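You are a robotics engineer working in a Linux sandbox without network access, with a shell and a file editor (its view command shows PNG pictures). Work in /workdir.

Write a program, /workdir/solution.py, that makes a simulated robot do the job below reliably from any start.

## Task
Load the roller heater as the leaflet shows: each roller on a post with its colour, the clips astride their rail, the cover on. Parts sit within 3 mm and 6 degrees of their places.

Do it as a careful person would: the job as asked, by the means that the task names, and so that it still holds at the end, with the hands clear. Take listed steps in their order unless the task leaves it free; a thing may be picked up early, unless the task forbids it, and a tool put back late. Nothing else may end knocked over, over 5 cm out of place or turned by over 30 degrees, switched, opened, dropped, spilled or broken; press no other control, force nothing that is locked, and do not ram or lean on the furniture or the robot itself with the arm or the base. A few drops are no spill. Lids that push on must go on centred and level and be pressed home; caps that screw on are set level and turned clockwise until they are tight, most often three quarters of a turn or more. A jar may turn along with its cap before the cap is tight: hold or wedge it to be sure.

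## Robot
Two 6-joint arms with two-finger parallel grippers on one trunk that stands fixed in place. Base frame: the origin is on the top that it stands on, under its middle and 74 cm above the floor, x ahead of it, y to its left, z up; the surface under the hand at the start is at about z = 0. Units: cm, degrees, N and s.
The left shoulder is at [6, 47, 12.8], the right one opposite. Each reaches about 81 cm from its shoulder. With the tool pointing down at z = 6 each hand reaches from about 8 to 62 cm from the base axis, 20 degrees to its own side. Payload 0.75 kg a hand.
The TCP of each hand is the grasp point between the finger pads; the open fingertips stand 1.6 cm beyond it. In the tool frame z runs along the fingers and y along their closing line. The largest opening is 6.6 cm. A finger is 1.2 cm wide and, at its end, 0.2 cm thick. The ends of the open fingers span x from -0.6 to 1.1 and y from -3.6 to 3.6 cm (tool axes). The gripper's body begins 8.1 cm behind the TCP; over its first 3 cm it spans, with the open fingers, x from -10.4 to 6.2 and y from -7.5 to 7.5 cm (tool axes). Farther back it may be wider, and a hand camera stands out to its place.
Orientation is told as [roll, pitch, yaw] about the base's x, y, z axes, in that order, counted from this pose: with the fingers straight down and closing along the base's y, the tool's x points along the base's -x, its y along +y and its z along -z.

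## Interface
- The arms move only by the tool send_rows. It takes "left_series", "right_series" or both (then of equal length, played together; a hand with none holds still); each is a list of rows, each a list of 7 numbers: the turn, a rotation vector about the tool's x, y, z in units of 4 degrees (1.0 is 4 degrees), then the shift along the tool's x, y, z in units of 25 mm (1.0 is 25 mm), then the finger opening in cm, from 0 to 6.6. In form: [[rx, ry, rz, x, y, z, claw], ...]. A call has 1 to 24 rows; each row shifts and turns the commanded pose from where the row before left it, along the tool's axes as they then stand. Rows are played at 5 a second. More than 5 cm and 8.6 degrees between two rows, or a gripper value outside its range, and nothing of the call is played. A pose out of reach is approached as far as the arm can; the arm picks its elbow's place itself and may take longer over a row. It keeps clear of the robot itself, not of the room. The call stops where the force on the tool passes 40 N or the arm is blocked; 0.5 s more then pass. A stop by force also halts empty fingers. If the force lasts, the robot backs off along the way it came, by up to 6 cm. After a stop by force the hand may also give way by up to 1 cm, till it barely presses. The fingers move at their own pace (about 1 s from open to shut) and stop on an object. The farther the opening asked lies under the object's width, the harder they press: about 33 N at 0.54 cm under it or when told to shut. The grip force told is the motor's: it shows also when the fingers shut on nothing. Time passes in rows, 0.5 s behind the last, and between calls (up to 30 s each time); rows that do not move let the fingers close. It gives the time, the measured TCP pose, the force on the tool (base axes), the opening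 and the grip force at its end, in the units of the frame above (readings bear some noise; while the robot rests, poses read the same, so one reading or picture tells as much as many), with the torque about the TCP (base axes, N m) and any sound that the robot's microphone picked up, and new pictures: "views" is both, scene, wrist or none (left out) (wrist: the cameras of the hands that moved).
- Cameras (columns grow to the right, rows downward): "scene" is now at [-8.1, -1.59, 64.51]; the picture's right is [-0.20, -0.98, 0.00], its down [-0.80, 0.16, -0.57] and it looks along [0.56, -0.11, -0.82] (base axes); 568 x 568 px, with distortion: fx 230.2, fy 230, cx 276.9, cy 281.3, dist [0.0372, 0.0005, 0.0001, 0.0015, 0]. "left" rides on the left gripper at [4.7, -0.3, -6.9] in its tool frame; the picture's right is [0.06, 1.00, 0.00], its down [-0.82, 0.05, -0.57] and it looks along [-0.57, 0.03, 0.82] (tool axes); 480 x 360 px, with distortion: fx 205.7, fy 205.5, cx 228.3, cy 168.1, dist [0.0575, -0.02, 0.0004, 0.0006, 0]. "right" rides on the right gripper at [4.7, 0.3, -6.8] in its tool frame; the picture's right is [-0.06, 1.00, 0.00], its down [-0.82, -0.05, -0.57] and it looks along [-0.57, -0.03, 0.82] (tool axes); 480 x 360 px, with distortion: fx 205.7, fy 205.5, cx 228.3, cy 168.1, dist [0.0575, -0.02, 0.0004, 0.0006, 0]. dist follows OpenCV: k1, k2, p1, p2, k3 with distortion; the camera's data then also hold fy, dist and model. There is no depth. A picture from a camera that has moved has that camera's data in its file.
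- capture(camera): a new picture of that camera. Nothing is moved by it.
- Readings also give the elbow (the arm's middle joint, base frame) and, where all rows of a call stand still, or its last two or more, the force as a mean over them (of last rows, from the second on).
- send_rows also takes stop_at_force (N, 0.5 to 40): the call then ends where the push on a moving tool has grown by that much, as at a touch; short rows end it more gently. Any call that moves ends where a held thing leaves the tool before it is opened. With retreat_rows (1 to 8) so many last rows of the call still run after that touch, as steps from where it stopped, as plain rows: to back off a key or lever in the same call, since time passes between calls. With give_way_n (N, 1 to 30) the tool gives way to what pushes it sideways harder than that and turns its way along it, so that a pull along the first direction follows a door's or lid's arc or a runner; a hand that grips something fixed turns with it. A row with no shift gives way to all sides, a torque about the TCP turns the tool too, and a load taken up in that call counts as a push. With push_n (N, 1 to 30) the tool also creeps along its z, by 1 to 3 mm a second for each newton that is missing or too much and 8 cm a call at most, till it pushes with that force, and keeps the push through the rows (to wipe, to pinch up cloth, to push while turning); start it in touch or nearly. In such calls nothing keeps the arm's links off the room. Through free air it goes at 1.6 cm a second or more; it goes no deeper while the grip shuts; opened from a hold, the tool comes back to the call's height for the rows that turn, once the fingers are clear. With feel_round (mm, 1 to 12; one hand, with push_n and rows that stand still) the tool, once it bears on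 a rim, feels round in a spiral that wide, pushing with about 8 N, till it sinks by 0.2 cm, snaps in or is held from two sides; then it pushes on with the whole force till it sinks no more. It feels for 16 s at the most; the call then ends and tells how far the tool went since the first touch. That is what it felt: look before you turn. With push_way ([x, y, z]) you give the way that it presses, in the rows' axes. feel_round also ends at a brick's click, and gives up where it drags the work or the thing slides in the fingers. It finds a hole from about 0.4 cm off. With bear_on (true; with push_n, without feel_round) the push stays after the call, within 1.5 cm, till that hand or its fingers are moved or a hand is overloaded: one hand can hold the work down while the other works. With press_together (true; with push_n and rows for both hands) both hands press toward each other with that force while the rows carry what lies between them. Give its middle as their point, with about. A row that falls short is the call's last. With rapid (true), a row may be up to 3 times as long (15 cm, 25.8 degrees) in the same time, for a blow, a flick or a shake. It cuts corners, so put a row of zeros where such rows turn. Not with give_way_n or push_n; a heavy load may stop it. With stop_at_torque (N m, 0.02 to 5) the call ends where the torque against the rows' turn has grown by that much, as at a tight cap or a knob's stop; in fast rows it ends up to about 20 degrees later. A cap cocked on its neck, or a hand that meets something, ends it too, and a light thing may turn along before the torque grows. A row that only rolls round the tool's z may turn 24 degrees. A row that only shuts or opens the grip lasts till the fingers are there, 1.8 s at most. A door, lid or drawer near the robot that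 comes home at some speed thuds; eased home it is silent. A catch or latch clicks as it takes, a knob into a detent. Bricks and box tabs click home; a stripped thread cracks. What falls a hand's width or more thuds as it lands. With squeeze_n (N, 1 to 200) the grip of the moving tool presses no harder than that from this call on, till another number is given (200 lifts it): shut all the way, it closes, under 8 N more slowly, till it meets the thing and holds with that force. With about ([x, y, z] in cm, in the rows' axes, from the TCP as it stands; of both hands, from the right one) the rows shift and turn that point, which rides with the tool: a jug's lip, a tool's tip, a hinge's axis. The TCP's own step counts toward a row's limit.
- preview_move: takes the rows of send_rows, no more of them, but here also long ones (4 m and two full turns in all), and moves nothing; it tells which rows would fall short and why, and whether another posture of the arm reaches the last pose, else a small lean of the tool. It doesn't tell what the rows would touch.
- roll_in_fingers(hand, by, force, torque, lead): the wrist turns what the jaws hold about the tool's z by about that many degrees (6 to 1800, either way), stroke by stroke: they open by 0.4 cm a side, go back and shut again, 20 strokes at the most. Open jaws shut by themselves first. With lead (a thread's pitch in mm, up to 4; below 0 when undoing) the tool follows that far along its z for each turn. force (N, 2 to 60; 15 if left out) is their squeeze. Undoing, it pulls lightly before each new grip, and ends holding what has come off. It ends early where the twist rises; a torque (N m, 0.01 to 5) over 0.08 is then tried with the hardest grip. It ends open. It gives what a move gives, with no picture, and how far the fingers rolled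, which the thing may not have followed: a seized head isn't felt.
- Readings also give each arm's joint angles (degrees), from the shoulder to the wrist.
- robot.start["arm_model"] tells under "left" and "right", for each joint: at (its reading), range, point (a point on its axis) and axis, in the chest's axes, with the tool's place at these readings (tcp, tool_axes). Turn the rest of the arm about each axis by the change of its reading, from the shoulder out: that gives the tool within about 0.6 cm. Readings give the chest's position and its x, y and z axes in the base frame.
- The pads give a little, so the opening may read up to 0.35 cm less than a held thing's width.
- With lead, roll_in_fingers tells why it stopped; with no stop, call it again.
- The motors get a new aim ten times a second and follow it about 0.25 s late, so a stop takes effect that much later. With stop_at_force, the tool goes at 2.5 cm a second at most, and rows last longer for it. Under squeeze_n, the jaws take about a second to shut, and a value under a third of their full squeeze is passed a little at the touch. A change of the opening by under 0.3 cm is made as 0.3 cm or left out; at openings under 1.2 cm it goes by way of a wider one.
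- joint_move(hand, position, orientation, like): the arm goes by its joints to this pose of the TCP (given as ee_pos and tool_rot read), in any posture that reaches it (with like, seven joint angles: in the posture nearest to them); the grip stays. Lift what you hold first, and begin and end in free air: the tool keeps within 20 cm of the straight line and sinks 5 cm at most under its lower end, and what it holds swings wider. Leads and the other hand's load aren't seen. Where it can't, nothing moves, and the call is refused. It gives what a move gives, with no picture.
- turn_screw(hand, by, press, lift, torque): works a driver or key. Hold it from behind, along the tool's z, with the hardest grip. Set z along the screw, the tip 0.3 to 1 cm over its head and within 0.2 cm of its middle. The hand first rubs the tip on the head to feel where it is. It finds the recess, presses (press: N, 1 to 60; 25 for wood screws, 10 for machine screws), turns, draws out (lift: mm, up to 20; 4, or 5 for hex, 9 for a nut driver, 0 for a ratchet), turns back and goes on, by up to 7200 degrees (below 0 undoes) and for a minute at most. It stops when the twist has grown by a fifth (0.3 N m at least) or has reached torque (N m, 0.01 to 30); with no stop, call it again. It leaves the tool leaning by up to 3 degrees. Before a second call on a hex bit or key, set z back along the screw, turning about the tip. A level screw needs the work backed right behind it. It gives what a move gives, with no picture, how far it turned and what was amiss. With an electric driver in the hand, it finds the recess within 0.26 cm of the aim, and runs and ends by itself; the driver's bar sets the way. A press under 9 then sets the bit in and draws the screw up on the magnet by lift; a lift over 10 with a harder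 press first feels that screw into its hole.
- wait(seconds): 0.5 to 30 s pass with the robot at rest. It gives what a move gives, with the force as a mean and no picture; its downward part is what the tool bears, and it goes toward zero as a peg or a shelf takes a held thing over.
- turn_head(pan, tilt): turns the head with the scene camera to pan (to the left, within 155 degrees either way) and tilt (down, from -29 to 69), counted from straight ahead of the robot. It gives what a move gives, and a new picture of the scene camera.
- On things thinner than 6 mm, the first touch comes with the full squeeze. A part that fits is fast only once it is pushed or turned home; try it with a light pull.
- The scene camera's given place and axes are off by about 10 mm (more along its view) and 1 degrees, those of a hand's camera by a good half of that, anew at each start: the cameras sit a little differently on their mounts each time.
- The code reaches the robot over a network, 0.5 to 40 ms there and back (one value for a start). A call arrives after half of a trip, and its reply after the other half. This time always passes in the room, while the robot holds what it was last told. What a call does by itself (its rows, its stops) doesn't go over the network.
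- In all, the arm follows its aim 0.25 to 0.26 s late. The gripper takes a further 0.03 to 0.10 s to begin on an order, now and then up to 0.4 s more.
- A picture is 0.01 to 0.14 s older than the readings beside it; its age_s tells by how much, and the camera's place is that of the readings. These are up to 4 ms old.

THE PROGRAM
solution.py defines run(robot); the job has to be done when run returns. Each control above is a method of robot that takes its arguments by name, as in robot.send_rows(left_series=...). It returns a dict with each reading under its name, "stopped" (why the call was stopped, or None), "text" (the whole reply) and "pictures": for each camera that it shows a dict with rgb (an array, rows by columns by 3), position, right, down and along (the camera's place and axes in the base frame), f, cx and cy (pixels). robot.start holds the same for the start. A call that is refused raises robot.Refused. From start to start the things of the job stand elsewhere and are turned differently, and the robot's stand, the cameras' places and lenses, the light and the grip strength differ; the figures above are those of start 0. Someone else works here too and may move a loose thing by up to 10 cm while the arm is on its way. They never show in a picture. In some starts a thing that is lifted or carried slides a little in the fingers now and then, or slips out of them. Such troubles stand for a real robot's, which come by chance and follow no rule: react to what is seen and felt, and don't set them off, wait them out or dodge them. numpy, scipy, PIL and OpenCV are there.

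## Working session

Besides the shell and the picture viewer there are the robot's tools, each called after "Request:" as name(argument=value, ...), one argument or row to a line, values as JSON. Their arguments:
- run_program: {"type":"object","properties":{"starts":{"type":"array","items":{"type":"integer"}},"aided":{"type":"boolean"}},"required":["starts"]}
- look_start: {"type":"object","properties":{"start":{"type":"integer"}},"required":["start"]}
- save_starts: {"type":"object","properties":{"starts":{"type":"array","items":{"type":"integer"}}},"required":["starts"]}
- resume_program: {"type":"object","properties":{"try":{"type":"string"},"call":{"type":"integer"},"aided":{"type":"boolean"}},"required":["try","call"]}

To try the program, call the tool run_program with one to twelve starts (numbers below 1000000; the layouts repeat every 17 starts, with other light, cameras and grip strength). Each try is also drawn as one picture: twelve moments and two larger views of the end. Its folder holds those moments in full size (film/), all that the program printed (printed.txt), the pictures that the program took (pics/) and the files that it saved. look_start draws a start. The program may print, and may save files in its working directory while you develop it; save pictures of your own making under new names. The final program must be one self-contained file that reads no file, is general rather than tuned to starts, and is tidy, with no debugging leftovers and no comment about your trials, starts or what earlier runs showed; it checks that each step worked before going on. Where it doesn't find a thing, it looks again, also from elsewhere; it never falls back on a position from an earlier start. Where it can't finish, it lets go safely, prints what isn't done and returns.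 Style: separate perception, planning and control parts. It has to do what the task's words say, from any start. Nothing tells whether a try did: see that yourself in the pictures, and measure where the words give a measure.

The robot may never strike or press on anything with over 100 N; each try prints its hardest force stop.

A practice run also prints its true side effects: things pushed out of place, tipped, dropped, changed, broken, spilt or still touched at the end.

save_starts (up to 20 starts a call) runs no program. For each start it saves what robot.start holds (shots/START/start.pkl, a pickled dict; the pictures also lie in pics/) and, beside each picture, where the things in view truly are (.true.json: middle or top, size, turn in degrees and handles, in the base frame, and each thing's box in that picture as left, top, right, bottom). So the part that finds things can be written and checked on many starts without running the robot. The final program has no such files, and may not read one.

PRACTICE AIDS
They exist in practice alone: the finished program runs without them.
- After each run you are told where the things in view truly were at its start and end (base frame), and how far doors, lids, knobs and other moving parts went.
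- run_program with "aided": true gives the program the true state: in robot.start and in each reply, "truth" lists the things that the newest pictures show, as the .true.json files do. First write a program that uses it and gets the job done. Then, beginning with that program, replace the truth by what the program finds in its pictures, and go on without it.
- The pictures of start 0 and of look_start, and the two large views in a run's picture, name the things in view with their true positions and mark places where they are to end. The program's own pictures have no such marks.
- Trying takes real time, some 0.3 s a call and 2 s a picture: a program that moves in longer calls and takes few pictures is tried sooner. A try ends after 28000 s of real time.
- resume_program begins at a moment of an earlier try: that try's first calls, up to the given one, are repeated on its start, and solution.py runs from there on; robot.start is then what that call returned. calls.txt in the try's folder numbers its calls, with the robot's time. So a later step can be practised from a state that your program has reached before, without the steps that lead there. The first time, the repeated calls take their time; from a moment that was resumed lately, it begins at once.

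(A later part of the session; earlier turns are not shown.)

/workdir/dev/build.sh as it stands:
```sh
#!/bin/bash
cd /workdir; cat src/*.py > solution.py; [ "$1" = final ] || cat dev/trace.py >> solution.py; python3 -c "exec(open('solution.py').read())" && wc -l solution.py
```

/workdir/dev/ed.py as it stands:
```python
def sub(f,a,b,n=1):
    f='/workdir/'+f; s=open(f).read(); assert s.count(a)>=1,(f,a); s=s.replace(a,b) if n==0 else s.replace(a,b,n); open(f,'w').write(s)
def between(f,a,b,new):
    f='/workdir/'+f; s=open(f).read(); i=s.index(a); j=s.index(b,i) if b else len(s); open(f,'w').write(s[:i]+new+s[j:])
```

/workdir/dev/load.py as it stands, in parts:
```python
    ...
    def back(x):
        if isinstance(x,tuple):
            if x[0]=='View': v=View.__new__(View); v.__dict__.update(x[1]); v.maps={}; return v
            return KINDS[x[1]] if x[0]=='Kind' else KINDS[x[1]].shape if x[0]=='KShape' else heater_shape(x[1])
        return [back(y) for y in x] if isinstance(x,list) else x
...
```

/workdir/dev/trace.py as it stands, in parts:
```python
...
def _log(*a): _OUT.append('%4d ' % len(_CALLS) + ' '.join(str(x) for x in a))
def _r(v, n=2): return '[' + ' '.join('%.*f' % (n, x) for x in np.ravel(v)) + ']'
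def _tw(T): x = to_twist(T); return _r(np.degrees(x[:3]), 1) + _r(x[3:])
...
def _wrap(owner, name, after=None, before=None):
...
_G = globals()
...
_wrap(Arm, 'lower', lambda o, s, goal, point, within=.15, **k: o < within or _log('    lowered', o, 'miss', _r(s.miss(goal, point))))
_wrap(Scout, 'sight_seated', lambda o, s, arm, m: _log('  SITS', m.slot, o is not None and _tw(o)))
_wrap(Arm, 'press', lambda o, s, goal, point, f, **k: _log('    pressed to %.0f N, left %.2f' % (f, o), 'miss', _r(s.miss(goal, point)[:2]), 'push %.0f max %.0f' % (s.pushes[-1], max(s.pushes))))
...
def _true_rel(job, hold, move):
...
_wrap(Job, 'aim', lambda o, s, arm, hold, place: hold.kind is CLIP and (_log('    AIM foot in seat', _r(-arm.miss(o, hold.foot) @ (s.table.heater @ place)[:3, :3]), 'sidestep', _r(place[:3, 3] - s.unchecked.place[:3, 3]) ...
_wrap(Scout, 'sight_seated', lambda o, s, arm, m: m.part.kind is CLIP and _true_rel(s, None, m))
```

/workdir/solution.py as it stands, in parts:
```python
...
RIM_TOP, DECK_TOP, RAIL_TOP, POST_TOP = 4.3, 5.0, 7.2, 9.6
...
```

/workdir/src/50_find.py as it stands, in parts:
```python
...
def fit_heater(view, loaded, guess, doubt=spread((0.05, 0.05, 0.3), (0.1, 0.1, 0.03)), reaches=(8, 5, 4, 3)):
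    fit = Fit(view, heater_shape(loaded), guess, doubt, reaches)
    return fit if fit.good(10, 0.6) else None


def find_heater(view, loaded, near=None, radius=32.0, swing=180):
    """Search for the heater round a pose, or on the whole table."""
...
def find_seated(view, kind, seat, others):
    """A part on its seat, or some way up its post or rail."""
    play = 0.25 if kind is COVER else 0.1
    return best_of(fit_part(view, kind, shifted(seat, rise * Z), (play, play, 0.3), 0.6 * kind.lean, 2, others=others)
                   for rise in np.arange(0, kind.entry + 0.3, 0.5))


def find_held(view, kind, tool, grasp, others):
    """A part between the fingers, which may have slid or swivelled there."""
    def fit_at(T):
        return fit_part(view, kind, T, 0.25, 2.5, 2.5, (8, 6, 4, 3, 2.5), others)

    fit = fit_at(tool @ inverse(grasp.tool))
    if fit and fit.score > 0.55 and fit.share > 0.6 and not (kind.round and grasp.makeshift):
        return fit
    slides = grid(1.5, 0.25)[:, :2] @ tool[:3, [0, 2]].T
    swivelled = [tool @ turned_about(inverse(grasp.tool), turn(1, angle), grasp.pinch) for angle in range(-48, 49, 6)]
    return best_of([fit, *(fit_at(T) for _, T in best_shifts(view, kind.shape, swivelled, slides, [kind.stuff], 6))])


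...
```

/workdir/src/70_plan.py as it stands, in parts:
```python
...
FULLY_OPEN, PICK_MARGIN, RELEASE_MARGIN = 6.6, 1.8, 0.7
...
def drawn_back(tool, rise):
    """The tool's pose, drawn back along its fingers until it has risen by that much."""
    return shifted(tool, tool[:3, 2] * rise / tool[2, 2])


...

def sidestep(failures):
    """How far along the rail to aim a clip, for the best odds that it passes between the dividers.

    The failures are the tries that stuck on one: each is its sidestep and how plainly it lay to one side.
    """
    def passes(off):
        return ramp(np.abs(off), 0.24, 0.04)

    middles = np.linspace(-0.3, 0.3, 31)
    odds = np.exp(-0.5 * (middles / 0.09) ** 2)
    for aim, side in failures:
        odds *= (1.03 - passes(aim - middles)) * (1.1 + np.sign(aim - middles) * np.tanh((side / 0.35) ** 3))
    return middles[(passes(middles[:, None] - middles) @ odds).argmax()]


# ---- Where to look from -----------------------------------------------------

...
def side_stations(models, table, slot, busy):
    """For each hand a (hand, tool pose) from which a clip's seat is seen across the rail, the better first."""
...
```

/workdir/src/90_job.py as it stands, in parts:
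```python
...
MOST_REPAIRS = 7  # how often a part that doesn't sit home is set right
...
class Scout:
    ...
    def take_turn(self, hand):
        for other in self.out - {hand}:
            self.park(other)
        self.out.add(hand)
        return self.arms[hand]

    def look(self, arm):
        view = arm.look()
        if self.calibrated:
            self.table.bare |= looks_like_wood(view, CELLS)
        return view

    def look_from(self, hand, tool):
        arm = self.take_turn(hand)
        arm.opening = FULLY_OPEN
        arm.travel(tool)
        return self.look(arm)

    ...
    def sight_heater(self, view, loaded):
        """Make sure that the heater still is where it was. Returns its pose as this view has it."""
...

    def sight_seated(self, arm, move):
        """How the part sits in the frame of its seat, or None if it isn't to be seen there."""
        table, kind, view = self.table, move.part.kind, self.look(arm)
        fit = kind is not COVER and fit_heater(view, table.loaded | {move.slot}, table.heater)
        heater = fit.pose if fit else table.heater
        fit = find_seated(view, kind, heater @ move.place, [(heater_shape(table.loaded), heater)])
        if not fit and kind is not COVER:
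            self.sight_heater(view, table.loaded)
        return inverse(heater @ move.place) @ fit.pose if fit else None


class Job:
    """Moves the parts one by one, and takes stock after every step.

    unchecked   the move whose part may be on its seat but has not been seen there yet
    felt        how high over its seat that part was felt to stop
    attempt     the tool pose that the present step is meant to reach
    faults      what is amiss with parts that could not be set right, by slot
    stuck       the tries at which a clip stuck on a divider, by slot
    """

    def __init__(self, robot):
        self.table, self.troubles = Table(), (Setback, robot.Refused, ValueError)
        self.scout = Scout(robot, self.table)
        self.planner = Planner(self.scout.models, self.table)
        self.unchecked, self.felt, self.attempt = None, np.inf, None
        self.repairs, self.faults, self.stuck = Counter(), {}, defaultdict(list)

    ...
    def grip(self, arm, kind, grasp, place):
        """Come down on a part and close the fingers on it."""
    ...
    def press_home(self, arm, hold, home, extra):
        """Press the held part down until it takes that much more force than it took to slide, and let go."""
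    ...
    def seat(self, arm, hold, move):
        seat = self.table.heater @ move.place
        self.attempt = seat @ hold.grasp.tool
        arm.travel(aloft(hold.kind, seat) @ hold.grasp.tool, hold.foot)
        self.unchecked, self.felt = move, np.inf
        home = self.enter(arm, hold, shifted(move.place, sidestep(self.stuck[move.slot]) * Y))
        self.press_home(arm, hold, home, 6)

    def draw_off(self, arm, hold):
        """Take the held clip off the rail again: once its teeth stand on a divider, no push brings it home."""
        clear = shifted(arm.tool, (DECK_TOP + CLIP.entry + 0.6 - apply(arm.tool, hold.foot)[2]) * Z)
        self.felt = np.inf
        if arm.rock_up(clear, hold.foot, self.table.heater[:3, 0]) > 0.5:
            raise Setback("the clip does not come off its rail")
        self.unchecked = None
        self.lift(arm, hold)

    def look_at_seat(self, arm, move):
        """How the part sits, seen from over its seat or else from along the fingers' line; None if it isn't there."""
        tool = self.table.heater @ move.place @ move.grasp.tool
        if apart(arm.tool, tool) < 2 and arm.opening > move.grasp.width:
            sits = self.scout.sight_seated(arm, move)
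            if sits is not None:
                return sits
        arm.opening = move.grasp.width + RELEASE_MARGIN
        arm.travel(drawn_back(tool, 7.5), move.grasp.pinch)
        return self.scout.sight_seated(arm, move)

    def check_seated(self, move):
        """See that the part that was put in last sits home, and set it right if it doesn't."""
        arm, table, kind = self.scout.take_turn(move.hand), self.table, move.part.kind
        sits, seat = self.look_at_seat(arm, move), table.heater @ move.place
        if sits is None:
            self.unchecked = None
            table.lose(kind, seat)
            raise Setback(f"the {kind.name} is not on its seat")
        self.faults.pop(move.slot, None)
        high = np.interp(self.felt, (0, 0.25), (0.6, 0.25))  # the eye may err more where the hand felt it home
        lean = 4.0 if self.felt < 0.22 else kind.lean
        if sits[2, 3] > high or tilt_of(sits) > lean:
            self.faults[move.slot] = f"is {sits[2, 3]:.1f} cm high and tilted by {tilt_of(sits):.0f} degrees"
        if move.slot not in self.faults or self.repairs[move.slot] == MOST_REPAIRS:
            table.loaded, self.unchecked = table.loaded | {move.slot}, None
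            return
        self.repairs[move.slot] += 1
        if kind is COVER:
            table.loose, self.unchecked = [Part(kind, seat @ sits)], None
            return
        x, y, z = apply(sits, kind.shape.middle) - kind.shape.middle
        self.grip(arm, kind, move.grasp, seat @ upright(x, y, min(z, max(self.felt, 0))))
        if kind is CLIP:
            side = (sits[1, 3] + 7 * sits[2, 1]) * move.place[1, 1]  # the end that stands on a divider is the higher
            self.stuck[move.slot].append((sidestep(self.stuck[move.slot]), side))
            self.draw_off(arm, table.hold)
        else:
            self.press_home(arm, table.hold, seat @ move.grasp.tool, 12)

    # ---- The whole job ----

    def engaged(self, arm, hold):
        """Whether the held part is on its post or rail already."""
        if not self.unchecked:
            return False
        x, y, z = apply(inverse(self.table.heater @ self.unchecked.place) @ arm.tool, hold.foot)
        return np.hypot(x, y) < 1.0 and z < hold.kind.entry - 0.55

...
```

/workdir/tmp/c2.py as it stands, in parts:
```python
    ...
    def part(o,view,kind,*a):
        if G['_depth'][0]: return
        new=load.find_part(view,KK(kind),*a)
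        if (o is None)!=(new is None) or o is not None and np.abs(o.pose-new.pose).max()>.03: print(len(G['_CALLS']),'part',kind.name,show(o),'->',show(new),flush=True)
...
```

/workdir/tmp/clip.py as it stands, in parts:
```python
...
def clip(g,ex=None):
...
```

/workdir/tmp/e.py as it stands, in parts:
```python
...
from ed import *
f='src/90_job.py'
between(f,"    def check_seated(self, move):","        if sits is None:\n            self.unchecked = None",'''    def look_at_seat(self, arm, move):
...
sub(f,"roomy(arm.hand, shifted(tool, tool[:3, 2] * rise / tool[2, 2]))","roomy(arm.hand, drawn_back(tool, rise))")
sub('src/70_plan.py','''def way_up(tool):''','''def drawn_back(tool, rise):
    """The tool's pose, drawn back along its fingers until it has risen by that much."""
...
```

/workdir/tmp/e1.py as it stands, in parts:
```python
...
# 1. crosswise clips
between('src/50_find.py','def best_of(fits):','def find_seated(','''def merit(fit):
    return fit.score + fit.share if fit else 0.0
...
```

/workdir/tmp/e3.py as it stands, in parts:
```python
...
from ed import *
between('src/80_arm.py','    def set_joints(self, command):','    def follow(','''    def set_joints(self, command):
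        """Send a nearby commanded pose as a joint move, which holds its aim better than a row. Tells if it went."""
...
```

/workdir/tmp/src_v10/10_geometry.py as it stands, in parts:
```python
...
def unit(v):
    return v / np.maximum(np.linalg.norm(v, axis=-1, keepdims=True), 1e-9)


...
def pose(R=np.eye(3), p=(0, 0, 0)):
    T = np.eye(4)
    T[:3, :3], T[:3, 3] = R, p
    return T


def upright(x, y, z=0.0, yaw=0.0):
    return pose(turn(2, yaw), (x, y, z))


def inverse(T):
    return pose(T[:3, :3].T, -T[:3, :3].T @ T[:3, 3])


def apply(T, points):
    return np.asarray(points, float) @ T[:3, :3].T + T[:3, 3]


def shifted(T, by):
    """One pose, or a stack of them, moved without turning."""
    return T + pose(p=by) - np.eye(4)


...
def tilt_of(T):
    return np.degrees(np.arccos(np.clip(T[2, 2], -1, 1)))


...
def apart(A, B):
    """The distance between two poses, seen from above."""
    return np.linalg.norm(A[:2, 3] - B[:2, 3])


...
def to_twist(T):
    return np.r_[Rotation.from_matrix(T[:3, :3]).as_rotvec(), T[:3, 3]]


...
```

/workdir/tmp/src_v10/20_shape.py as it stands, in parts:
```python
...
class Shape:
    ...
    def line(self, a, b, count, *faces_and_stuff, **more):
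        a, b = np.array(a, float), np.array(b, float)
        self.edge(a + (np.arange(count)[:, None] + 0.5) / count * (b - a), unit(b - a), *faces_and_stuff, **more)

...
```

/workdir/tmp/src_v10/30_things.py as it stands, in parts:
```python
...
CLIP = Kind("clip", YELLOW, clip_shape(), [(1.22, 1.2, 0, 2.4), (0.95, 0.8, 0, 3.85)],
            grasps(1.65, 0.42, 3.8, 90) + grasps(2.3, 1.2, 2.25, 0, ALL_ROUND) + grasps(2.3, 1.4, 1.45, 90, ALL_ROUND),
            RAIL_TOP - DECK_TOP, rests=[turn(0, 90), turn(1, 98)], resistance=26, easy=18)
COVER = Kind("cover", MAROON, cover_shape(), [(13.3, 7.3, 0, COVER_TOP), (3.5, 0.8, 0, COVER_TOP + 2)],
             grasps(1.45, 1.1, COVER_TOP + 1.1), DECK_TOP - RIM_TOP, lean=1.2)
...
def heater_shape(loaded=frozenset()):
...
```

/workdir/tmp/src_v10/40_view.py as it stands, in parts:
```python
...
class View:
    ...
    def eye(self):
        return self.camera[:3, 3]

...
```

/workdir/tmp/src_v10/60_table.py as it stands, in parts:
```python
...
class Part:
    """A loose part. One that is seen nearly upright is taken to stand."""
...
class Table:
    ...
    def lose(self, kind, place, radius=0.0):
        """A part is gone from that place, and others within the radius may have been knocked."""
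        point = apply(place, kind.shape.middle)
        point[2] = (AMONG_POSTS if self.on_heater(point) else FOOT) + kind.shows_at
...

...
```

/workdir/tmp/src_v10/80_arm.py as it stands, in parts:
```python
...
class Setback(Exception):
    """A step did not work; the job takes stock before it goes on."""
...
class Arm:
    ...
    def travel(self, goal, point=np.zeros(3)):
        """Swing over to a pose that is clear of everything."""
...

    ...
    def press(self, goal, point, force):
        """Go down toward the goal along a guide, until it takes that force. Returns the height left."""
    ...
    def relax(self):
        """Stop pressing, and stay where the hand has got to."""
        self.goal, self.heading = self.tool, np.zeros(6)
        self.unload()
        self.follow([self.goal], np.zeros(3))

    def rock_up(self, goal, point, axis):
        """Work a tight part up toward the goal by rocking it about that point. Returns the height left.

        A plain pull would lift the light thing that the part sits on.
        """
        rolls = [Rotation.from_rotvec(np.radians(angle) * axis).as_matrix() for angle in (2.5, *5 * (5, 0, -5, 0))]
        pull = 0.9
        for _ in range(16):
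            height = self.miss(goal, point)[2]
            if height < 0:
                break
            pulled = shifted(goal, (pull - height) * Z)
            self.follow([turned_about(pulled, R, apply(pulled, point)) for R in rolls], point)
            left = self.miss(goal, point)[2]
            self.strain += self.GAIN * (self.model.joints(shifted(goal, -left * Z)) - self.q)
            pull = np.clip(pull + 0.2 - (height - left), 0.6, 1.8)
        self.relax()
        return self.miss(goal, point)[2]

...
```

```bash
cd /workdir && python - <<'E'
import sys; sys.path.insert(0,'dev')
from ed import *
sub('src/50_find.py','''def find_held(''','''def merged(kind, sightings, felt):
    """How a part sits on its seat, from sightings (pose, eye) and from the height at which it was felt to stop.

    A sighting tells little of how far off the part is, since blur changes its size.
    """
    middles = np.array([apply(T, kind.shape.middle) for T, _ in sightings])
    rays = unit(middles - [eye for _, eye in sightings])
    along = rays[:, :, None] * rays[:, None]
    across, about = np.eye(3) - 0.99 * along, along + 0.15 * np.eye(3)
    if felt is not None:
        across, middles = np.r_[across, [np.diag(0.02 * Z)]], np.r_[middles, [kind.shape.middle + felt * Z]]
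    middle, spin = (np.linalg.solve(weights.sum(0), np.einsum("kij,kj->i", weights, values))
                    for weights, values in ((across, middles), (about, [to_twist(T)[:3] for T, _ in sightings])))
    R = Rotation.from_rotvec(spin).as_matrix()
    return pose(R, middle - R @ kind.shape.middle)


def find_held(''')
between('src/70_plan.py','def sidestep(','# ---- Where to look from','''def sidestep(errors):
    """How far along the rail to aim a clip, given how far from their aim the tries before have landed."""
    return np.clip(-np.sum(errors) / (len(errors) + 0.4), -0.3, 0.3)


''')
sub('src/30_things.py','resistance=26, easy=18)','resistance=26, lean=4.5, easy=18)')
sub('src/80_arm.py','''        """Stop pressing, and stay where the hand has got to."""
        self.goal, self.heading = self.tool, np.zeros(6)''','''        """Stop pressing or pulling, and stay where the hand has got to, without springing back."""
        self.goal, self.heading = self.tool, 0.6 * self.heading''')
between('src/90_job.py','    def sight_seated(','class Job:','''    def sight_seated(self, view, move, heater=None):
        """The part's pose and the camera's place in the frame of its seat, or None if it isn't to be seen there.

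        The heater's pose serves where the view doesn't show the heater well.
        """
        table, kind, loaded = self.table, move.part.kind, self.table.loaded | {move.slot}
        if kind is not COVER:
            fit = fit_heater(view, loaded, table.heater) or find_heater(view, loaded, table.heater, 2, 5)
            heater = fit.pose if fit else heater
        if heater is None:
            return None
        fit, into = find_seated(view, kind, heater @ move.place, [(heater_shape(table.loaded), heater)]), inverse(
            heater @ move.place)
        return fit and (into @ fit.pose, apply(into, view.eye))

    def sight_from_above(self, move):
        """Look at a seat from where the hand has let go of its part, or else from along the fingers' line."""
        table, arm = self.table, self.take_turn(move.hand)
        tool = table.heater @ move.place @ move.grasp.tool
        if apart(arm.tool, tool) < 2 and arm.opening > move.grasp.width:
            sighting = self.sight_seated(self.look(arm), move, table.heater)
            if sighting:
                return sighting
        arm.opening = move.grasp.width + RELEASE_MARGIN
        arm.travel(drawn_back(tool, 7.5), move.grasp.pinch)
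        view = self.look(arm)
        sighting = self.sight_seated(view, move, table.heater)
        if not sighting and move.part.kind is not COVER:
            self.sight_heater(view, table.loaded)
        return sighting

    def sight_from_aside(self, move):
        """Look across the rail, from where a clip's height and lean show best."""
        for hand, tool in side_stations(self.models, self.table, move.slot, move.hand):
            sighting = self.sight_seated(self.look_from(hand, tool), move)
            if sighting:
                return [sighting]
        return []


''')
sub('src/90_job.py','''        fit, into = find_seated(view, kind, heater @ move.place, [(heater_shape(table.loaded), heater)]), inverse(
            heater @ move.place)
        return fit and (into @ fit.pose, apply(into, view.eye))''','''        seat = heater @ move.place
        fit = find_seated(view, kind, seat, [(heater_shape(table.loaded), heater)])
        return fit and (inverse(seat) @ fit.pose, apply(inverse(seat), view.eye))''')
between('src/90_job.py','    def look_at_seat(','    # ---- The whole job ----','''    def check_seated(self, move):
        """See that the part that was put in last sits home, and set it right if it doesn't."""
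        table, kind, sighting = self.table, move.part.kind, self.scout.sight_from_above(move)
        if not sighting:
            self.unchecked = None
            table.lose(kind, table.heater @ move.place)
            raise Setback(f"the {kind.name} is not on its seat")
        sits = merged(kind, [sighting, *(self.scout.sight_from_aside(move) if kind is CLIP else [])], self.felt)
        self.faults.pop(move.slot, None)
        if sits[2, 3] > 0.24 or tilt_of(sits) > kind.lean:
            self.faults[move.slot] = f"is {sits[2, 3]:.1f} cm high and tilted by {tilt_of(sits):.0f} degrees"
        if move.slot not in self.faults or self.repairs[move.slot] == MOST_REPAIRS:
            table.loaded, self.unchecked = table.loaded | {move.slot}, None
        else:
            self.repairs[move.slot] += 1
            self.repair(move, sits)

    def repair(self, move, sits):
        """Press a roller home again; take a clip or the cover off, to be put on anew."""
        table, kind, arm = self.table, move.part.kind, self.scout.take_turn(move.hand)
        seat = table.heater @ move.place
        if kind is COVER:
            table.loose, self.unchecked = [Part(kind, seat @ sits)], None
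            return
        place = seat @ upright(*apply(sits, kind.shape.middle) - kind.shape.middle)
        arm.opening = move.grasp.width + RELEASE_MARGIN
        arm.travel(shifted(place @ move.grasp.tool, 5.5 * Z), move.grasp.pinch)
        self.grip(arm, kind, move.grasp, place)
        if kind is CLIP:
            errors = self.errors[move.slot]
            errors.append(sits[1, 3] * move.place[1, 1] - sidestep(errors))
            self.draw_off(arm, table.hold)
        else:
            self.press_home(arm, table.hold, seat @ move.grasp.tool, 12)

''')
sub('src/90_job.py','''    stuck       the tries at which a clip stuck on a divider, by slot''','''    errors      how far along the rail from its aim a clip has landed at the tries that failed, by slot''')
sub('src/90_job.py','self.unchecked, self.felt, self.attempt = None, np.inf, None','self.unchecked, self.felt, self.attempt = None, None, None')
sub('src/90_job.py','self.repairs, self.faults, self.stuck =','self.repairs, self.faults, self.errors =')
sub('src/90_job.py','self.unchecked, self.felt = move, np.inf','self.unchecked, self.felt = move, None')
sub('src/90_job.py','sidestep(self.stuck[move.slot])','sidestep(self.errors[move.slot])')
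sub('src/90_job.py','        self.felt = np.inf\n','        self.felt = None\n')
sub('dev/trace.py',"""_wrap(Scout, 'sight_seated', lambda o, s, arm, m: _log('  SITS', m.slot, o is not None and _tw(o)))""",
"""_wrap(Scout, 'sight_seated', lambda o, s, v, m, *a: _log('  SEEN', m.slot, o and _tw(o[0]) + ' eye ' + _r(unit(o[1] - m.part.kind.shape.middle), 1)))
_wrap(Job, 'check_seated', before=lambda s, m: _G.__setitem__('_SLOT', m.slot))
_wrap(_G, 'merged', lambda o, kind, sightings, felt: _log('  SITS', _SLOT, _tw(o), 'n', len(sightings), 'felt', felt and round(felt, 2)))""")
sub('dev/trace.py',"""_wrap(Scout, 'sight_seated', lambda o, s, arm, m: m.part.kind is CLIP and _true_rel(s, None, m))""","""_wrap(Scout, 'sight_seated', lambda o, s, v, m, *a: m.part.kind is CLIP and _true_rel(s, None, m))""")
E
grep -n "felt\|stuck" src/*.py; dev/t.sh 042_start125 790 830 | sed 's/ b-\?[0-9.]* / /; s/ w 1\.[0-9]*//' | cut -c1-125
```

```text
src/50_find.py:104:def merged(kind, sightings, felt):
src/50_find.py:105:    """How a part sits on its seat, from sightings (pose, eye) and from the height at which it was felt to stop.
src/50_find.py:113:    if felt is not None:
src/50_find.py:114:        across, middles = np.r_[across, [np.diag(0.02 * Z)]], np.r_[middles, [kind.shape.middle + felt * Z]]
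src/90_job.py:224:    felt        how high over its seat that part was felt to stop
src/90_job.py:234:        self.unchecked, self.felt, self.attempt = None, None, None
src/90_job.py:340:        self.felt = self.press_to(arm, home, -0.8, max(arm.pushes) + extra) - 0.8
src/90_job.py:348:        self.unchecked, self.felt = move, None
src/90_job.py:355:        self.felt = None
src/90_job.py:368:        sits = merged(kind, [sighting, *(self.scout.sight_from_aside(move) if kind is CLIP else [])], self.felt)
 790 go r [15.65 -4.26 6.95] miss [-.3 .1 .0] [-.00 -.02 -.23] P9.3 L[.02 .09 .07] F [1 -1 16]
 791 go r [15.63 -4.24 6.84] miss [-.1 .1 .0] [.01 -.04 -.14] P11.8 L[.06 -.18 .12] F [-3 -12 13]
 792 go r [15.63 -4.26 6.72] miss [-.1 -.2 .1] [.02 -.01 -.13] P13.4 L[-.09 -.12 -.10] F [0 1 18]
 793 go r [15.65 -4.31 6.41] miss [-.1 .1 .0] [-.01 .04 .06] P14.8 L[.03 .27 .09] F [0 4 20]
 793 pressed to 26 N, left .02 miss [-.01 .04] push 14 max 15
 794 go r [15.65 -4.30 6.05] miss [.1 .1 -.1] [-.00 .02 .11] P14.1 L[.07 .05 .05] F [-3 -12 14]
 795 go r [15.64 -4.29 5.94] miss [0 .1 -.1] [.00 .01 -.14] P12.9 L[.04 -.09 .00] F [-3 -8 16]
 796 go r [15.64 -4.28 5.92] miss [-.2 -.3 .2] [.01 .01 -.24] P14.4 L[-.17 -.03 -.12] F [-2 -7 23]
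 797 go r [15.66 -4.29 5.92] miss [-.1 0 .0] [-.01 .01 -.24] P17.0 L[-.03 -.09 .01] F [1 4 32]
 798 go r [15.66 -4.29 5.92] miss [-.1 .1 .0] [-.02 .01 -.25] P19.7 L[.01 -.08 .08] F [-0 -1 29]
 799 go r [15.65 -4.31 5.90] miss [-.1 .1 .0] [-.01 .03 -.23] P22.5 L[.02 .01 .08] F [1 2 34]
 800 STOPPED stopped (right hand): the force on the tool passed its limit at 40 N (the readings are from after the stop); the
 800 SETBACK the right arm stopped short: stopped (right hand): the force on the tool passed its limit at 40 N (the readings 
 800 PRINT the right arm stopped short: stopped (right hand): the force on the tool passed its limit at 40 N (the readings ar
 800 RECOVER
 801 fingers .0 -> 1.55
 802 fingers 2.25 -> 2.26
 803 go r [15.78 -4.22 15.55] miss [-1.8 .4 .1] [-.15 -.33 -1.05] F [2 1 -7] w 2.26
 804 CHECK_SEATED
 805 fit heater 130/135 s0.00 at [26.36 -.42 .11] yaw 177.0 tilt .2 d [-.2 .1 -.1][-.11 .02 .11]
 805 fit clip 80/85 s0.92 at [15.71 -4.42 6.21] yaw -2.7 tilt .5 d [-.6 -.1 .2][-.02 -.02 1.14]
 805 SITS 13 [-.6 -.1 .2][-.02 -.02 1.14]
 806 go r [15.60 -4.16 13.45] miss [-.3 .0 -.1] [.02 -.21 -.15] F [-1 1 6] w 2.26
 807 go r [15.51 -4.39 11.80] miss [-.3 .0 -.1] [.11 .01 -.01] F [-1 1 5] w 2.26
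 808 go r [15.62 -4.33 11.02] miss [0 0 0] [.00 -.04 .03] F [-1 1 5] w 2.26
 809 go r [15.59 -4.43 10.34] miss [0 0 -.1] [.03 .06 -.02] F [-0 2 6] w 2.26
 810 go r [15.61 -4.37 9.93] miss [0 0 .0] [.00 -.00 .01] F [0 2 4] w 2.26
 811 fingers .0 -> 1.71
 812 go r [15.88 -4.74 6.21] miss [.6 .0 .3] [-.23 .37 .79] F [-1 -15 -8]
 813 go r [15.79 -4.46 6.30] miss [.5 .1 .1] [-.14 .10 .90] P0.0 F [-1 -14 -9]
 814 go r [15.75 -4.42 6.40] miss [.1 .2 0] [-.09 .06 1.00] P0.0 F [-0 -14 -9]
 815 go r [15.68 -4.43 6.60] miss [.1 0 .1] [-.03 .07 1.00] P0.0 F [-0 -13 -12]
 816 go r [15.71 -4.50 6.76] miss [0 -.2 -.1] [-.06 .13 1.04] P0.0 F [-1 -14 -11]
 817 go r [15.65 -4.27 6.98] miss [.1 0 -.1] [-.00 -.09 1.02] P0.0 F [-1 -14 -12]
 818 go r [15.68 -4.46 7.08] miss [.1 .4 .0] [-.03 .10 1.12] P0.0 F [-1 -14 -12]
 819 go r [15.67 -4.41 7.33] miss [.1 -.2 .1] [-.02 .04 1.07] P0.0 F [-1 -15 -12]
 820 go r [15.66 -4.41 7.50] miss [.1 .2 -.1] [-.01 .05 1.10] P0.0 F [-1 -14 -11]
 821 go r [15.62 -4.39 7.74] miss [-.2 .0 .1] [.04 .02 1.06] P0.0 F [-1 -14 -11]
 822 go r [15.53 -4.29 7.85] miss [-.1 .0 .0] [.12 -.08 1.15] P0.0 F [-1 -14 -12]
 823 go r [15.54 -4.14 11.63] miss [.3 .1 -.1] [.01 .12 .44] F [0 4 -4]
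 824 go r [15.81 -4.73 11.21] miss [2.7 -.1 .5] [-.28 .45 2.29] F [3 3 -17]
 825 go r [15.44 -4.44 14.36] miss [-1.1 .1 .0] [.09 .16 -.85] F [0 1 -4]
 825 PLAN ('right', 'clip', 'held', 'grasp', 0, 'pitch 0', 'slot', 13, '[10.4 4.5 5.0]', 'tilt 0', 'cost 3.5')
 825 SEAT
 826 go r [15.58 -4.33 13.81] miss [-1.0 .4 0] [.05 -.04 -.31] F [-1 -3 2]
 827 held clip 34/52 s0.70 at [15.70 -4.67 13.80] yaw -2.7 tilt 3.7 d [-2.5 -3.0 .1][.13 -.31 .09]
 827 fit heater NONE
 827 find heater 168/177 s0.00 at [24.59 -.89 .14] yaw 175.3 tilt .2 d [-.2 .1 -1.8][1.63 .58 .14]
 827 SETBACK the heater has moved
 827 PRINT the heater has moved
 827 RECOVER
 828 fingers .0 -> 1.64
 829 PLAN ('right', 'clip', 'held', 'grasp', 0, 'pitch 4', 'slot', 13, '[10.4 4.5 5.0]', 'tilt 0', 'cost 6.4')
 829 SEAT
 830 go r [13.98 -4.46 13.57] miss [-.2 .1 -.1] [-.13 -.07 -.07] F [4 15 3]
```

```bash
cd /workdir && python - <<'E'
import sys; sys.path.insert(0,'dev')
from ed import *
sub('src/80_arm.py','''        A plain pull would lift the light thing that the part sits on.
''','''        A plain pull would lift the light thing that the part sits on. Near the goal the pull is
        eased, so that the hand gets there only once that thing no longer hangs on the part.
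''')
sub('src/80_arm.py','''        pull = 0.9
        for _ in range(16):''','''        pull = 0.9
        for _ in range(24):''')
sub('src/80_arm.py','pulled = shifted(goal, (pull - height) * Z)','pulled = shifted(goal, min(pull - height, 0.45) * Z)')
between('src/90_job.py','        clear = shifted(arm.tool, (DECK_TOP','        self.unchecked = None\n        self.lift','''        start, self.felt = arm.tool, None
        clear = shifted(start, (DECK_TOP + CLIP.entry + 0.8 - apply(start, hold.foot)[2]) * Z)
        if arm.rock_up(clear, hold.foot, self.table.heater[:3, 0]) > 0.2:
            arm.press(start, hold.foot, 6)
            arm.relax()
            raise Setback("the clip does not come off its rail")
''')
E
cat > dev/force.py <<'E'
_FORCED = set()
_merged = merged
def merged(kind, sightings, felt):
    sits = _merged(kind, sightings, felt)
    if kind is CLIP and _SLOT not in _FORCED:
        _FORCED.add(_SLOT); _log('FORCED'); sits = shifted(sits, max(0.25 - sits[2, 3], 0) * Z)
    return sits
E
dev/build.sh; cat dev/force.py >> solution.py; python -c "import solution"; awk 'length>120' src/*.py
```

```text
2299 solution.py
```

Request:
run_program(
  starts=[121,125,127,124],
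)

```text
start 121: the program ran to its end; ended at 1872 s after 1451 calls; force stops 0; side effects: none; picture: runs/043_start121/film.png
truly, at the start (base frame, cm): roller heater middle [23.7, -7.7, 4.8], turned -155.0 degrees; large roller middle [43.0, 20.6, 3.7], turned 174.0 degrees; large roller middle [33.0, 15.5, 3.7], turned -94.0 degrees; large roller middle [25.3, 23.3, 3.7], turned 107.0 degrees; large roller middle [21.3, 31.5, 3.7], turned -90.0 degrees; medium roller middle [41.7, 26.0, 3.7], turned 83.0 degrees; medium roller middle [30.8, 32.0, 3.7], turned -90.0 degrees; medium roller middle [33.1, 8.5, 3.1], turned 4.0 degrees; small roller middle [42.1, 15.8, 3.7], turned -90.0 degrees; small roller middle [31.6, 25.2, 3.7], turned -169.0 degrees; small roller middle [25.1, 8.9, 3.1], turned 72.0 degrees; roller clip middle [26.7, -31.6, 2.5], turned -125.0 degrees; roller clip middle [25.1, -25.4, 2.5], turned 135.0 degrees; roller clip middle [21.8, -40.5, 2.5], turned -90.0 degrees; roller clip middle [21.8, -46.5, 2.5], turned -90.0 degrees; clear roller cover middle [38.4, -37.5, 5.7], turned -90.0 degrees
truly, at the end (base frame, cm): roller heater middle [23.2, -8.4, 4.8], turned -152.0 degrees; large roller middle [20.6, -13.7, 8.1], turned -171.0 degrees; large roller middle [33.9, -6.8, 8.1], turned -123.0 degrees; large roller middle [25.1, -11.4, 8.2], turned 74.0 degrees; large roller middle [29.4, -9.0, 8.1], turned -84.0 degrees; medium roller middle [30.9, -0.1, 8.1], turned 37.0 degrees; medium roller middle [24.2, -3.6, 8.1], turned -112.0 degrees; medium roller middle [27.5, -1.8, 8.1], turned -68.0 degrees; small roller middle [18.3, -6.7, 8.1], turned -170.0 degrees; small roller middle [15.6, -8.1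, 8.1], turned 118.0 degrees; small roller middle [21.1, -5.2, 8.1], turned 7.0 degrees; roller clip middle [14.7, -14.5, 7.0], turned 26.0 degrees; roller clip middle [13.3, -11.7, 7.0], turned -153.0 degrees; roller clip middle [11.9, -9.2, 7.0], turned 28.0 degrees; roller clip middle [16.1, -17.1, 7.0], turned 27.0 degrees; clear roller cover middle [23.2, -8.3, 9.4], turned -152.0 degrees
calls 1451 | 67 SETBACK the left arm stopped short: stopped in row 7 (left hand): the held thing left t | 125 SETBACK a large purple roller is not where it was | 649 SETBACK a clip has moved | 1127 SETBACK a clip has moved

start 125: the program ran to its end; ended at 1175 s after 983 calls; force stops 1, the hardest at 40 N; side effects: none; picture: runs/043_start125/film.png
truly, at the start (base frame, cm): roller heater middle [26.2, -0.1, 4.8], turned 174.0 degrees; large roller middle [47.2, 28.8, 3.7], turned -174.0 degrees; large roller middle [33.1, 24.1, 3.7], turned -1.0 degrees; large roller middle [26.0, 26.6, 3.7], turned -134.0 degrees; large roller middle [26.3, 36.5, 3.7], turned -90.0 degrees; medium roller middle [40.8, 34.2, 3.7], turned -76.0 degrees; medium roller middle [35.8, 37.0, 3.7], turned -90.0 degrees; medium roller middle [31.6, 12.3, 3.1], turned 83.0 degrees; small roller middle [47.0, 18.3, 3.7], turned -179.0 degrees; small roller middle [42.7, 26.6, 3.7], turned 2.0 degrees; small roller middle [33.0, 18.6, 3.7], turned 67.0 degrees; roller clip middle [28.4, -14.6, 1.9], turned 43.0 degrees; roller clip middle [31.9, -22.4, 2.5], turned 177.0 degrees; roller clip middle [25.7, -32.1, 2.5], turned 75.0 degrees; roller clip middle [24.1, -39.0, 2.5], turned -5.0 degrees; clear roller cover middle [42.4, -33.8, 5.7], turned -94.0 degrees
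truly, at the end (base frame, cm): roller heater middle [25.8, 0.1, 4.8], turned 174.0 degrees; large roller middle [20.7, -2.9, 8.1], turned 141.0 degrees; large roller middle [30.6, -3.9, 8.1], turned 24.0 degrees; large roller middle [25.6, -3.4, 8.1], turned 175.0 degrees; large roller middle [35.6, -4.3, 8.1], turned -155.0 degrees; medium roller middle [29.2, 3.6, 8.1], turned -99.0 degrees; medium roller middle [36.7, 2.9, 8.1], turned -170.0 degrees; medium roller middle [32.9, 3.2, 8.1], turned 152.0 degrees; small roller middle [19.5, 4.5, 8.1], turned 174.0 degrees; small roller middle [22.7, 4.3, 8.1], turned 1.0 degrees; small roller middle [25.7, 4.0, 8.1], turned 109.0 degrees; roller clip middle [15.3, -0.3, 7.0], turned -6.0 degrees; roller clip middle [15.0, -3.2, 7.0], turned -6.0 degrees; roller clip middle [15.9, 5.6, 6.9], turned 175.0 degrees; roller clip middle [15.6, 2.7, 7.0], turned -6.0 degrees; clear roller cover middle [25.8, 0.2, 9.4], turned 174.0 degrees
calls 983 | 879 SETBACK the right arm stopped short: stopped (right hand): the force on the tool passe

start 127: the program ran to its end; ended at 1874 s after 1494 calls; force stops 2, the hardest at 40 N; side effects: none; picture: runs/043_start127/film.png
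truly, at the start (base frame, cm): roller heater middle [29.6, -3.5, 4.8], turned 9.0 degrees; large roller middle [41.5, 35.1, 3.7], turned -83.0 degrees; large roller middle [40.5, 23.8, 3.7], turned -154.0 degrees; large roller middle [31.6, 27.3, 3.7], turned -36.0 degrees; large roller middle [26.3, 36.5, 3.7], turned -90.0 degrees; medium roller middle [49.0, 21.4, 3.7], turned 6.0 degrees; medium roller middle [35.8, 37.0, 3.7], turned -90.0 degrees; medium roller middle [28.2, 18.5, 3.7], turned -112.0 degrees; small roller middle [52.7, 36.5, 3.1], turned -46.0 degrees; small roller middle [26.1, 30.2, 3.7], turned 38.0 degrees; small roller middle [28.0, 9.2, 3.1], turned 87.0 degrees; roller clip middle [31.3, -24.4, 2.5], turned -114.0 degrees; roller clip middle [24.5, -28.3, 2.5], turned -12.0 degrees; roller clip middle [26.8, -35.3, 2.5], turned 5.0 degrees; roller clip middle [26.0, -43.3, 2.5], turned -91.0 degrees; clear roller cover middle [42.7, -34.5, 5.7], turned -91.0 degrees
truly, at the end (base frame, cm): roller heater middle [30.7, -5.0, 4.8], turned 1.0 degrees; large roller middle [20.6, -1.7, 8.1], turned 151.0 degrees; large roller middle [25.5, -1.6, 8.1], turned 139.0 degrees; large roller middle [35.5, -1.4, 8.1], turned -88.0 degrees; large roller middle [30.5, -1.5, 8.1], turned -179.0 degrees; medium roller middle [20.3, -9.0, 8.1], turned -32.0 degrees; medium roller middle [27.9, -8.8, 8.1], turned -149.0 degrees; medium roller middle [24.1, -8.9, 8.1], turned -119.0 degrees; small roller middle [31.3, -8.8, 8.1], turned -127.0 degrees; small roller middle [34.3, -8.7, 8.1], turned 61.0 degrees; small roller middle [37.6, -8.6, 8.1], turned 58.0 degrees; roller clip middle [41.2, -9.1, 7.0], turned 0.0 degrees; roller clip middle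 [41.0, -0.2, 6.9], turned 1.0 degrees; roller clip middle [41.1, -3.2, 7.4], turned 1.0 degrees; roller clip middle [41.2, -6.3, 6.9], turned -179.0 degrees; clear roller cover middle [30.8, -4.9, 9.4], turned -179.0 degrees
calls 1494 | 999 SETBACK the clip does not come off its rail | 1060 SETBACK a clip has moved | 1168 SETBACK the right arm stopped short: stopped (right hand): the force on the tool pass | 1226 SETBACK the right arm stopped short: stopped (right hand): the force on the tool pass

start 124: the program ran to its end; ended at 2032 s after 1495 calls; force stops 6, the hardest at 40 N; side effects: none; picture: runs/043_start124/film.png
truly, at the start (base frame, cm): roller heater middle [30.5, -0.4, 4.8], turned 142.0 degrees; large roller middle [46.6, 29.3, 3.7], turned -163.0 degrees; large roller middle [40.6, 18.5, 3.7], turned -40.0 degrees; large roller middle [35.6, 28.5, 3.7], turned 129.0 degrees; large roller middle [26.3, 36.5, 3.7], turned -90.0 degrees; medium roller middle [40.2, 39.9, 3.7], turned -172.0 degrees; medium roller middle [35.8, 37.0, 3.7], turned -90.0 degrees; medium roller middle [34.9, 18.7, 3.7], turned -162.0 degrees; small roller middle [49.2, 40.4, 3.7], turned -45.0 degrees; small roller middle [45.1, 34.8, 3.7], turned 17.0 degrees; small roller middle [28.5, 28.3, 3.7], turned 5.0 degrees; roller clip middle [23.6, -21.7, 2.5], turned 146.0 degrees; roller clip middle [32.0, -28.0, 2.5], turned 133.0 degrees; roller clip middle [26.4, -34.5, 2.5], turned -91.0 degrees; roller clip middle [26.3, -40.5, 2.5], turned -91.0 degrees; clear roller cover middle [43.0, -31.9, 5.7], turned -91.0 degrees
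truly, at the end (base frame, cm): roller heater middle [28.7, -0.7, 4.8], turned 146.0 degrees; large roller middle [22.7, -0.9, 8.1], turned -112.0 degrees; large roller middle [26.8, -3.7, 8.1], turned -95.0 degrees; large roller middle [31.0, -6.6, 8.1], turned 101.0 degrees; large roller middle [35.1, -9.4, 8.1], turned -85.0 degrees; medium roller middle [36.4, -1.4, 8.1], turned 127.0 degrees; medium roller middle [33.3, 0.7, 8.1], turned 174.0 degrees; medium roller middle [39.5, -3.6, 8.1], turned 175.0 degrees; small roller middle [25.3, 6.2, 8.1], turned -125.0 degrees; small roller middle [30.5, 2.7, 8.1], turned -28.0 degrees; small roller middle [27.9, 4.4, 8.1], turned -34.0 degrees; roller clip middle [22.7, 8.9, 6.9], turned 145.0 degrees; roller clip middle [17.7, 1.6, 7.1], turned 146.0 degrees; roller clip middle [21.0, 6.4, 7.0], turned -35.0 degrees; roller clip middle [19.3, 4.0, 7.0], turned -34.0 degrees; clear roller cover middle [28.8, -0.7, 9.4], turned -34.0 degrees
calls 1495 | ifted in the hand | 556 SETBACK the right arm stopped short: stopped (right hand): the force on the tool passe | 738 SETBACK a clip has moved | 812 SETBACK the right arm stopped short: stopped in row 9 (right hand): the force on the t | 887 SETBACK the right arm stopped short: stopped in row 9 (right hand): the force on the t | 909 SETBACK the right arm stopped short: stopped in row 21 (right hand): the force on the  | 936 SETBACK the right arm stopped short: stopped in row 5 (right hand): the force on the t | 963 SETBACK the clip has shifted in the hand | 968 SETBACK the clip has shifted in the hand | 1007 SETBACK the right arm stopped short: stopped (right hand): the force on the tool pass
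```

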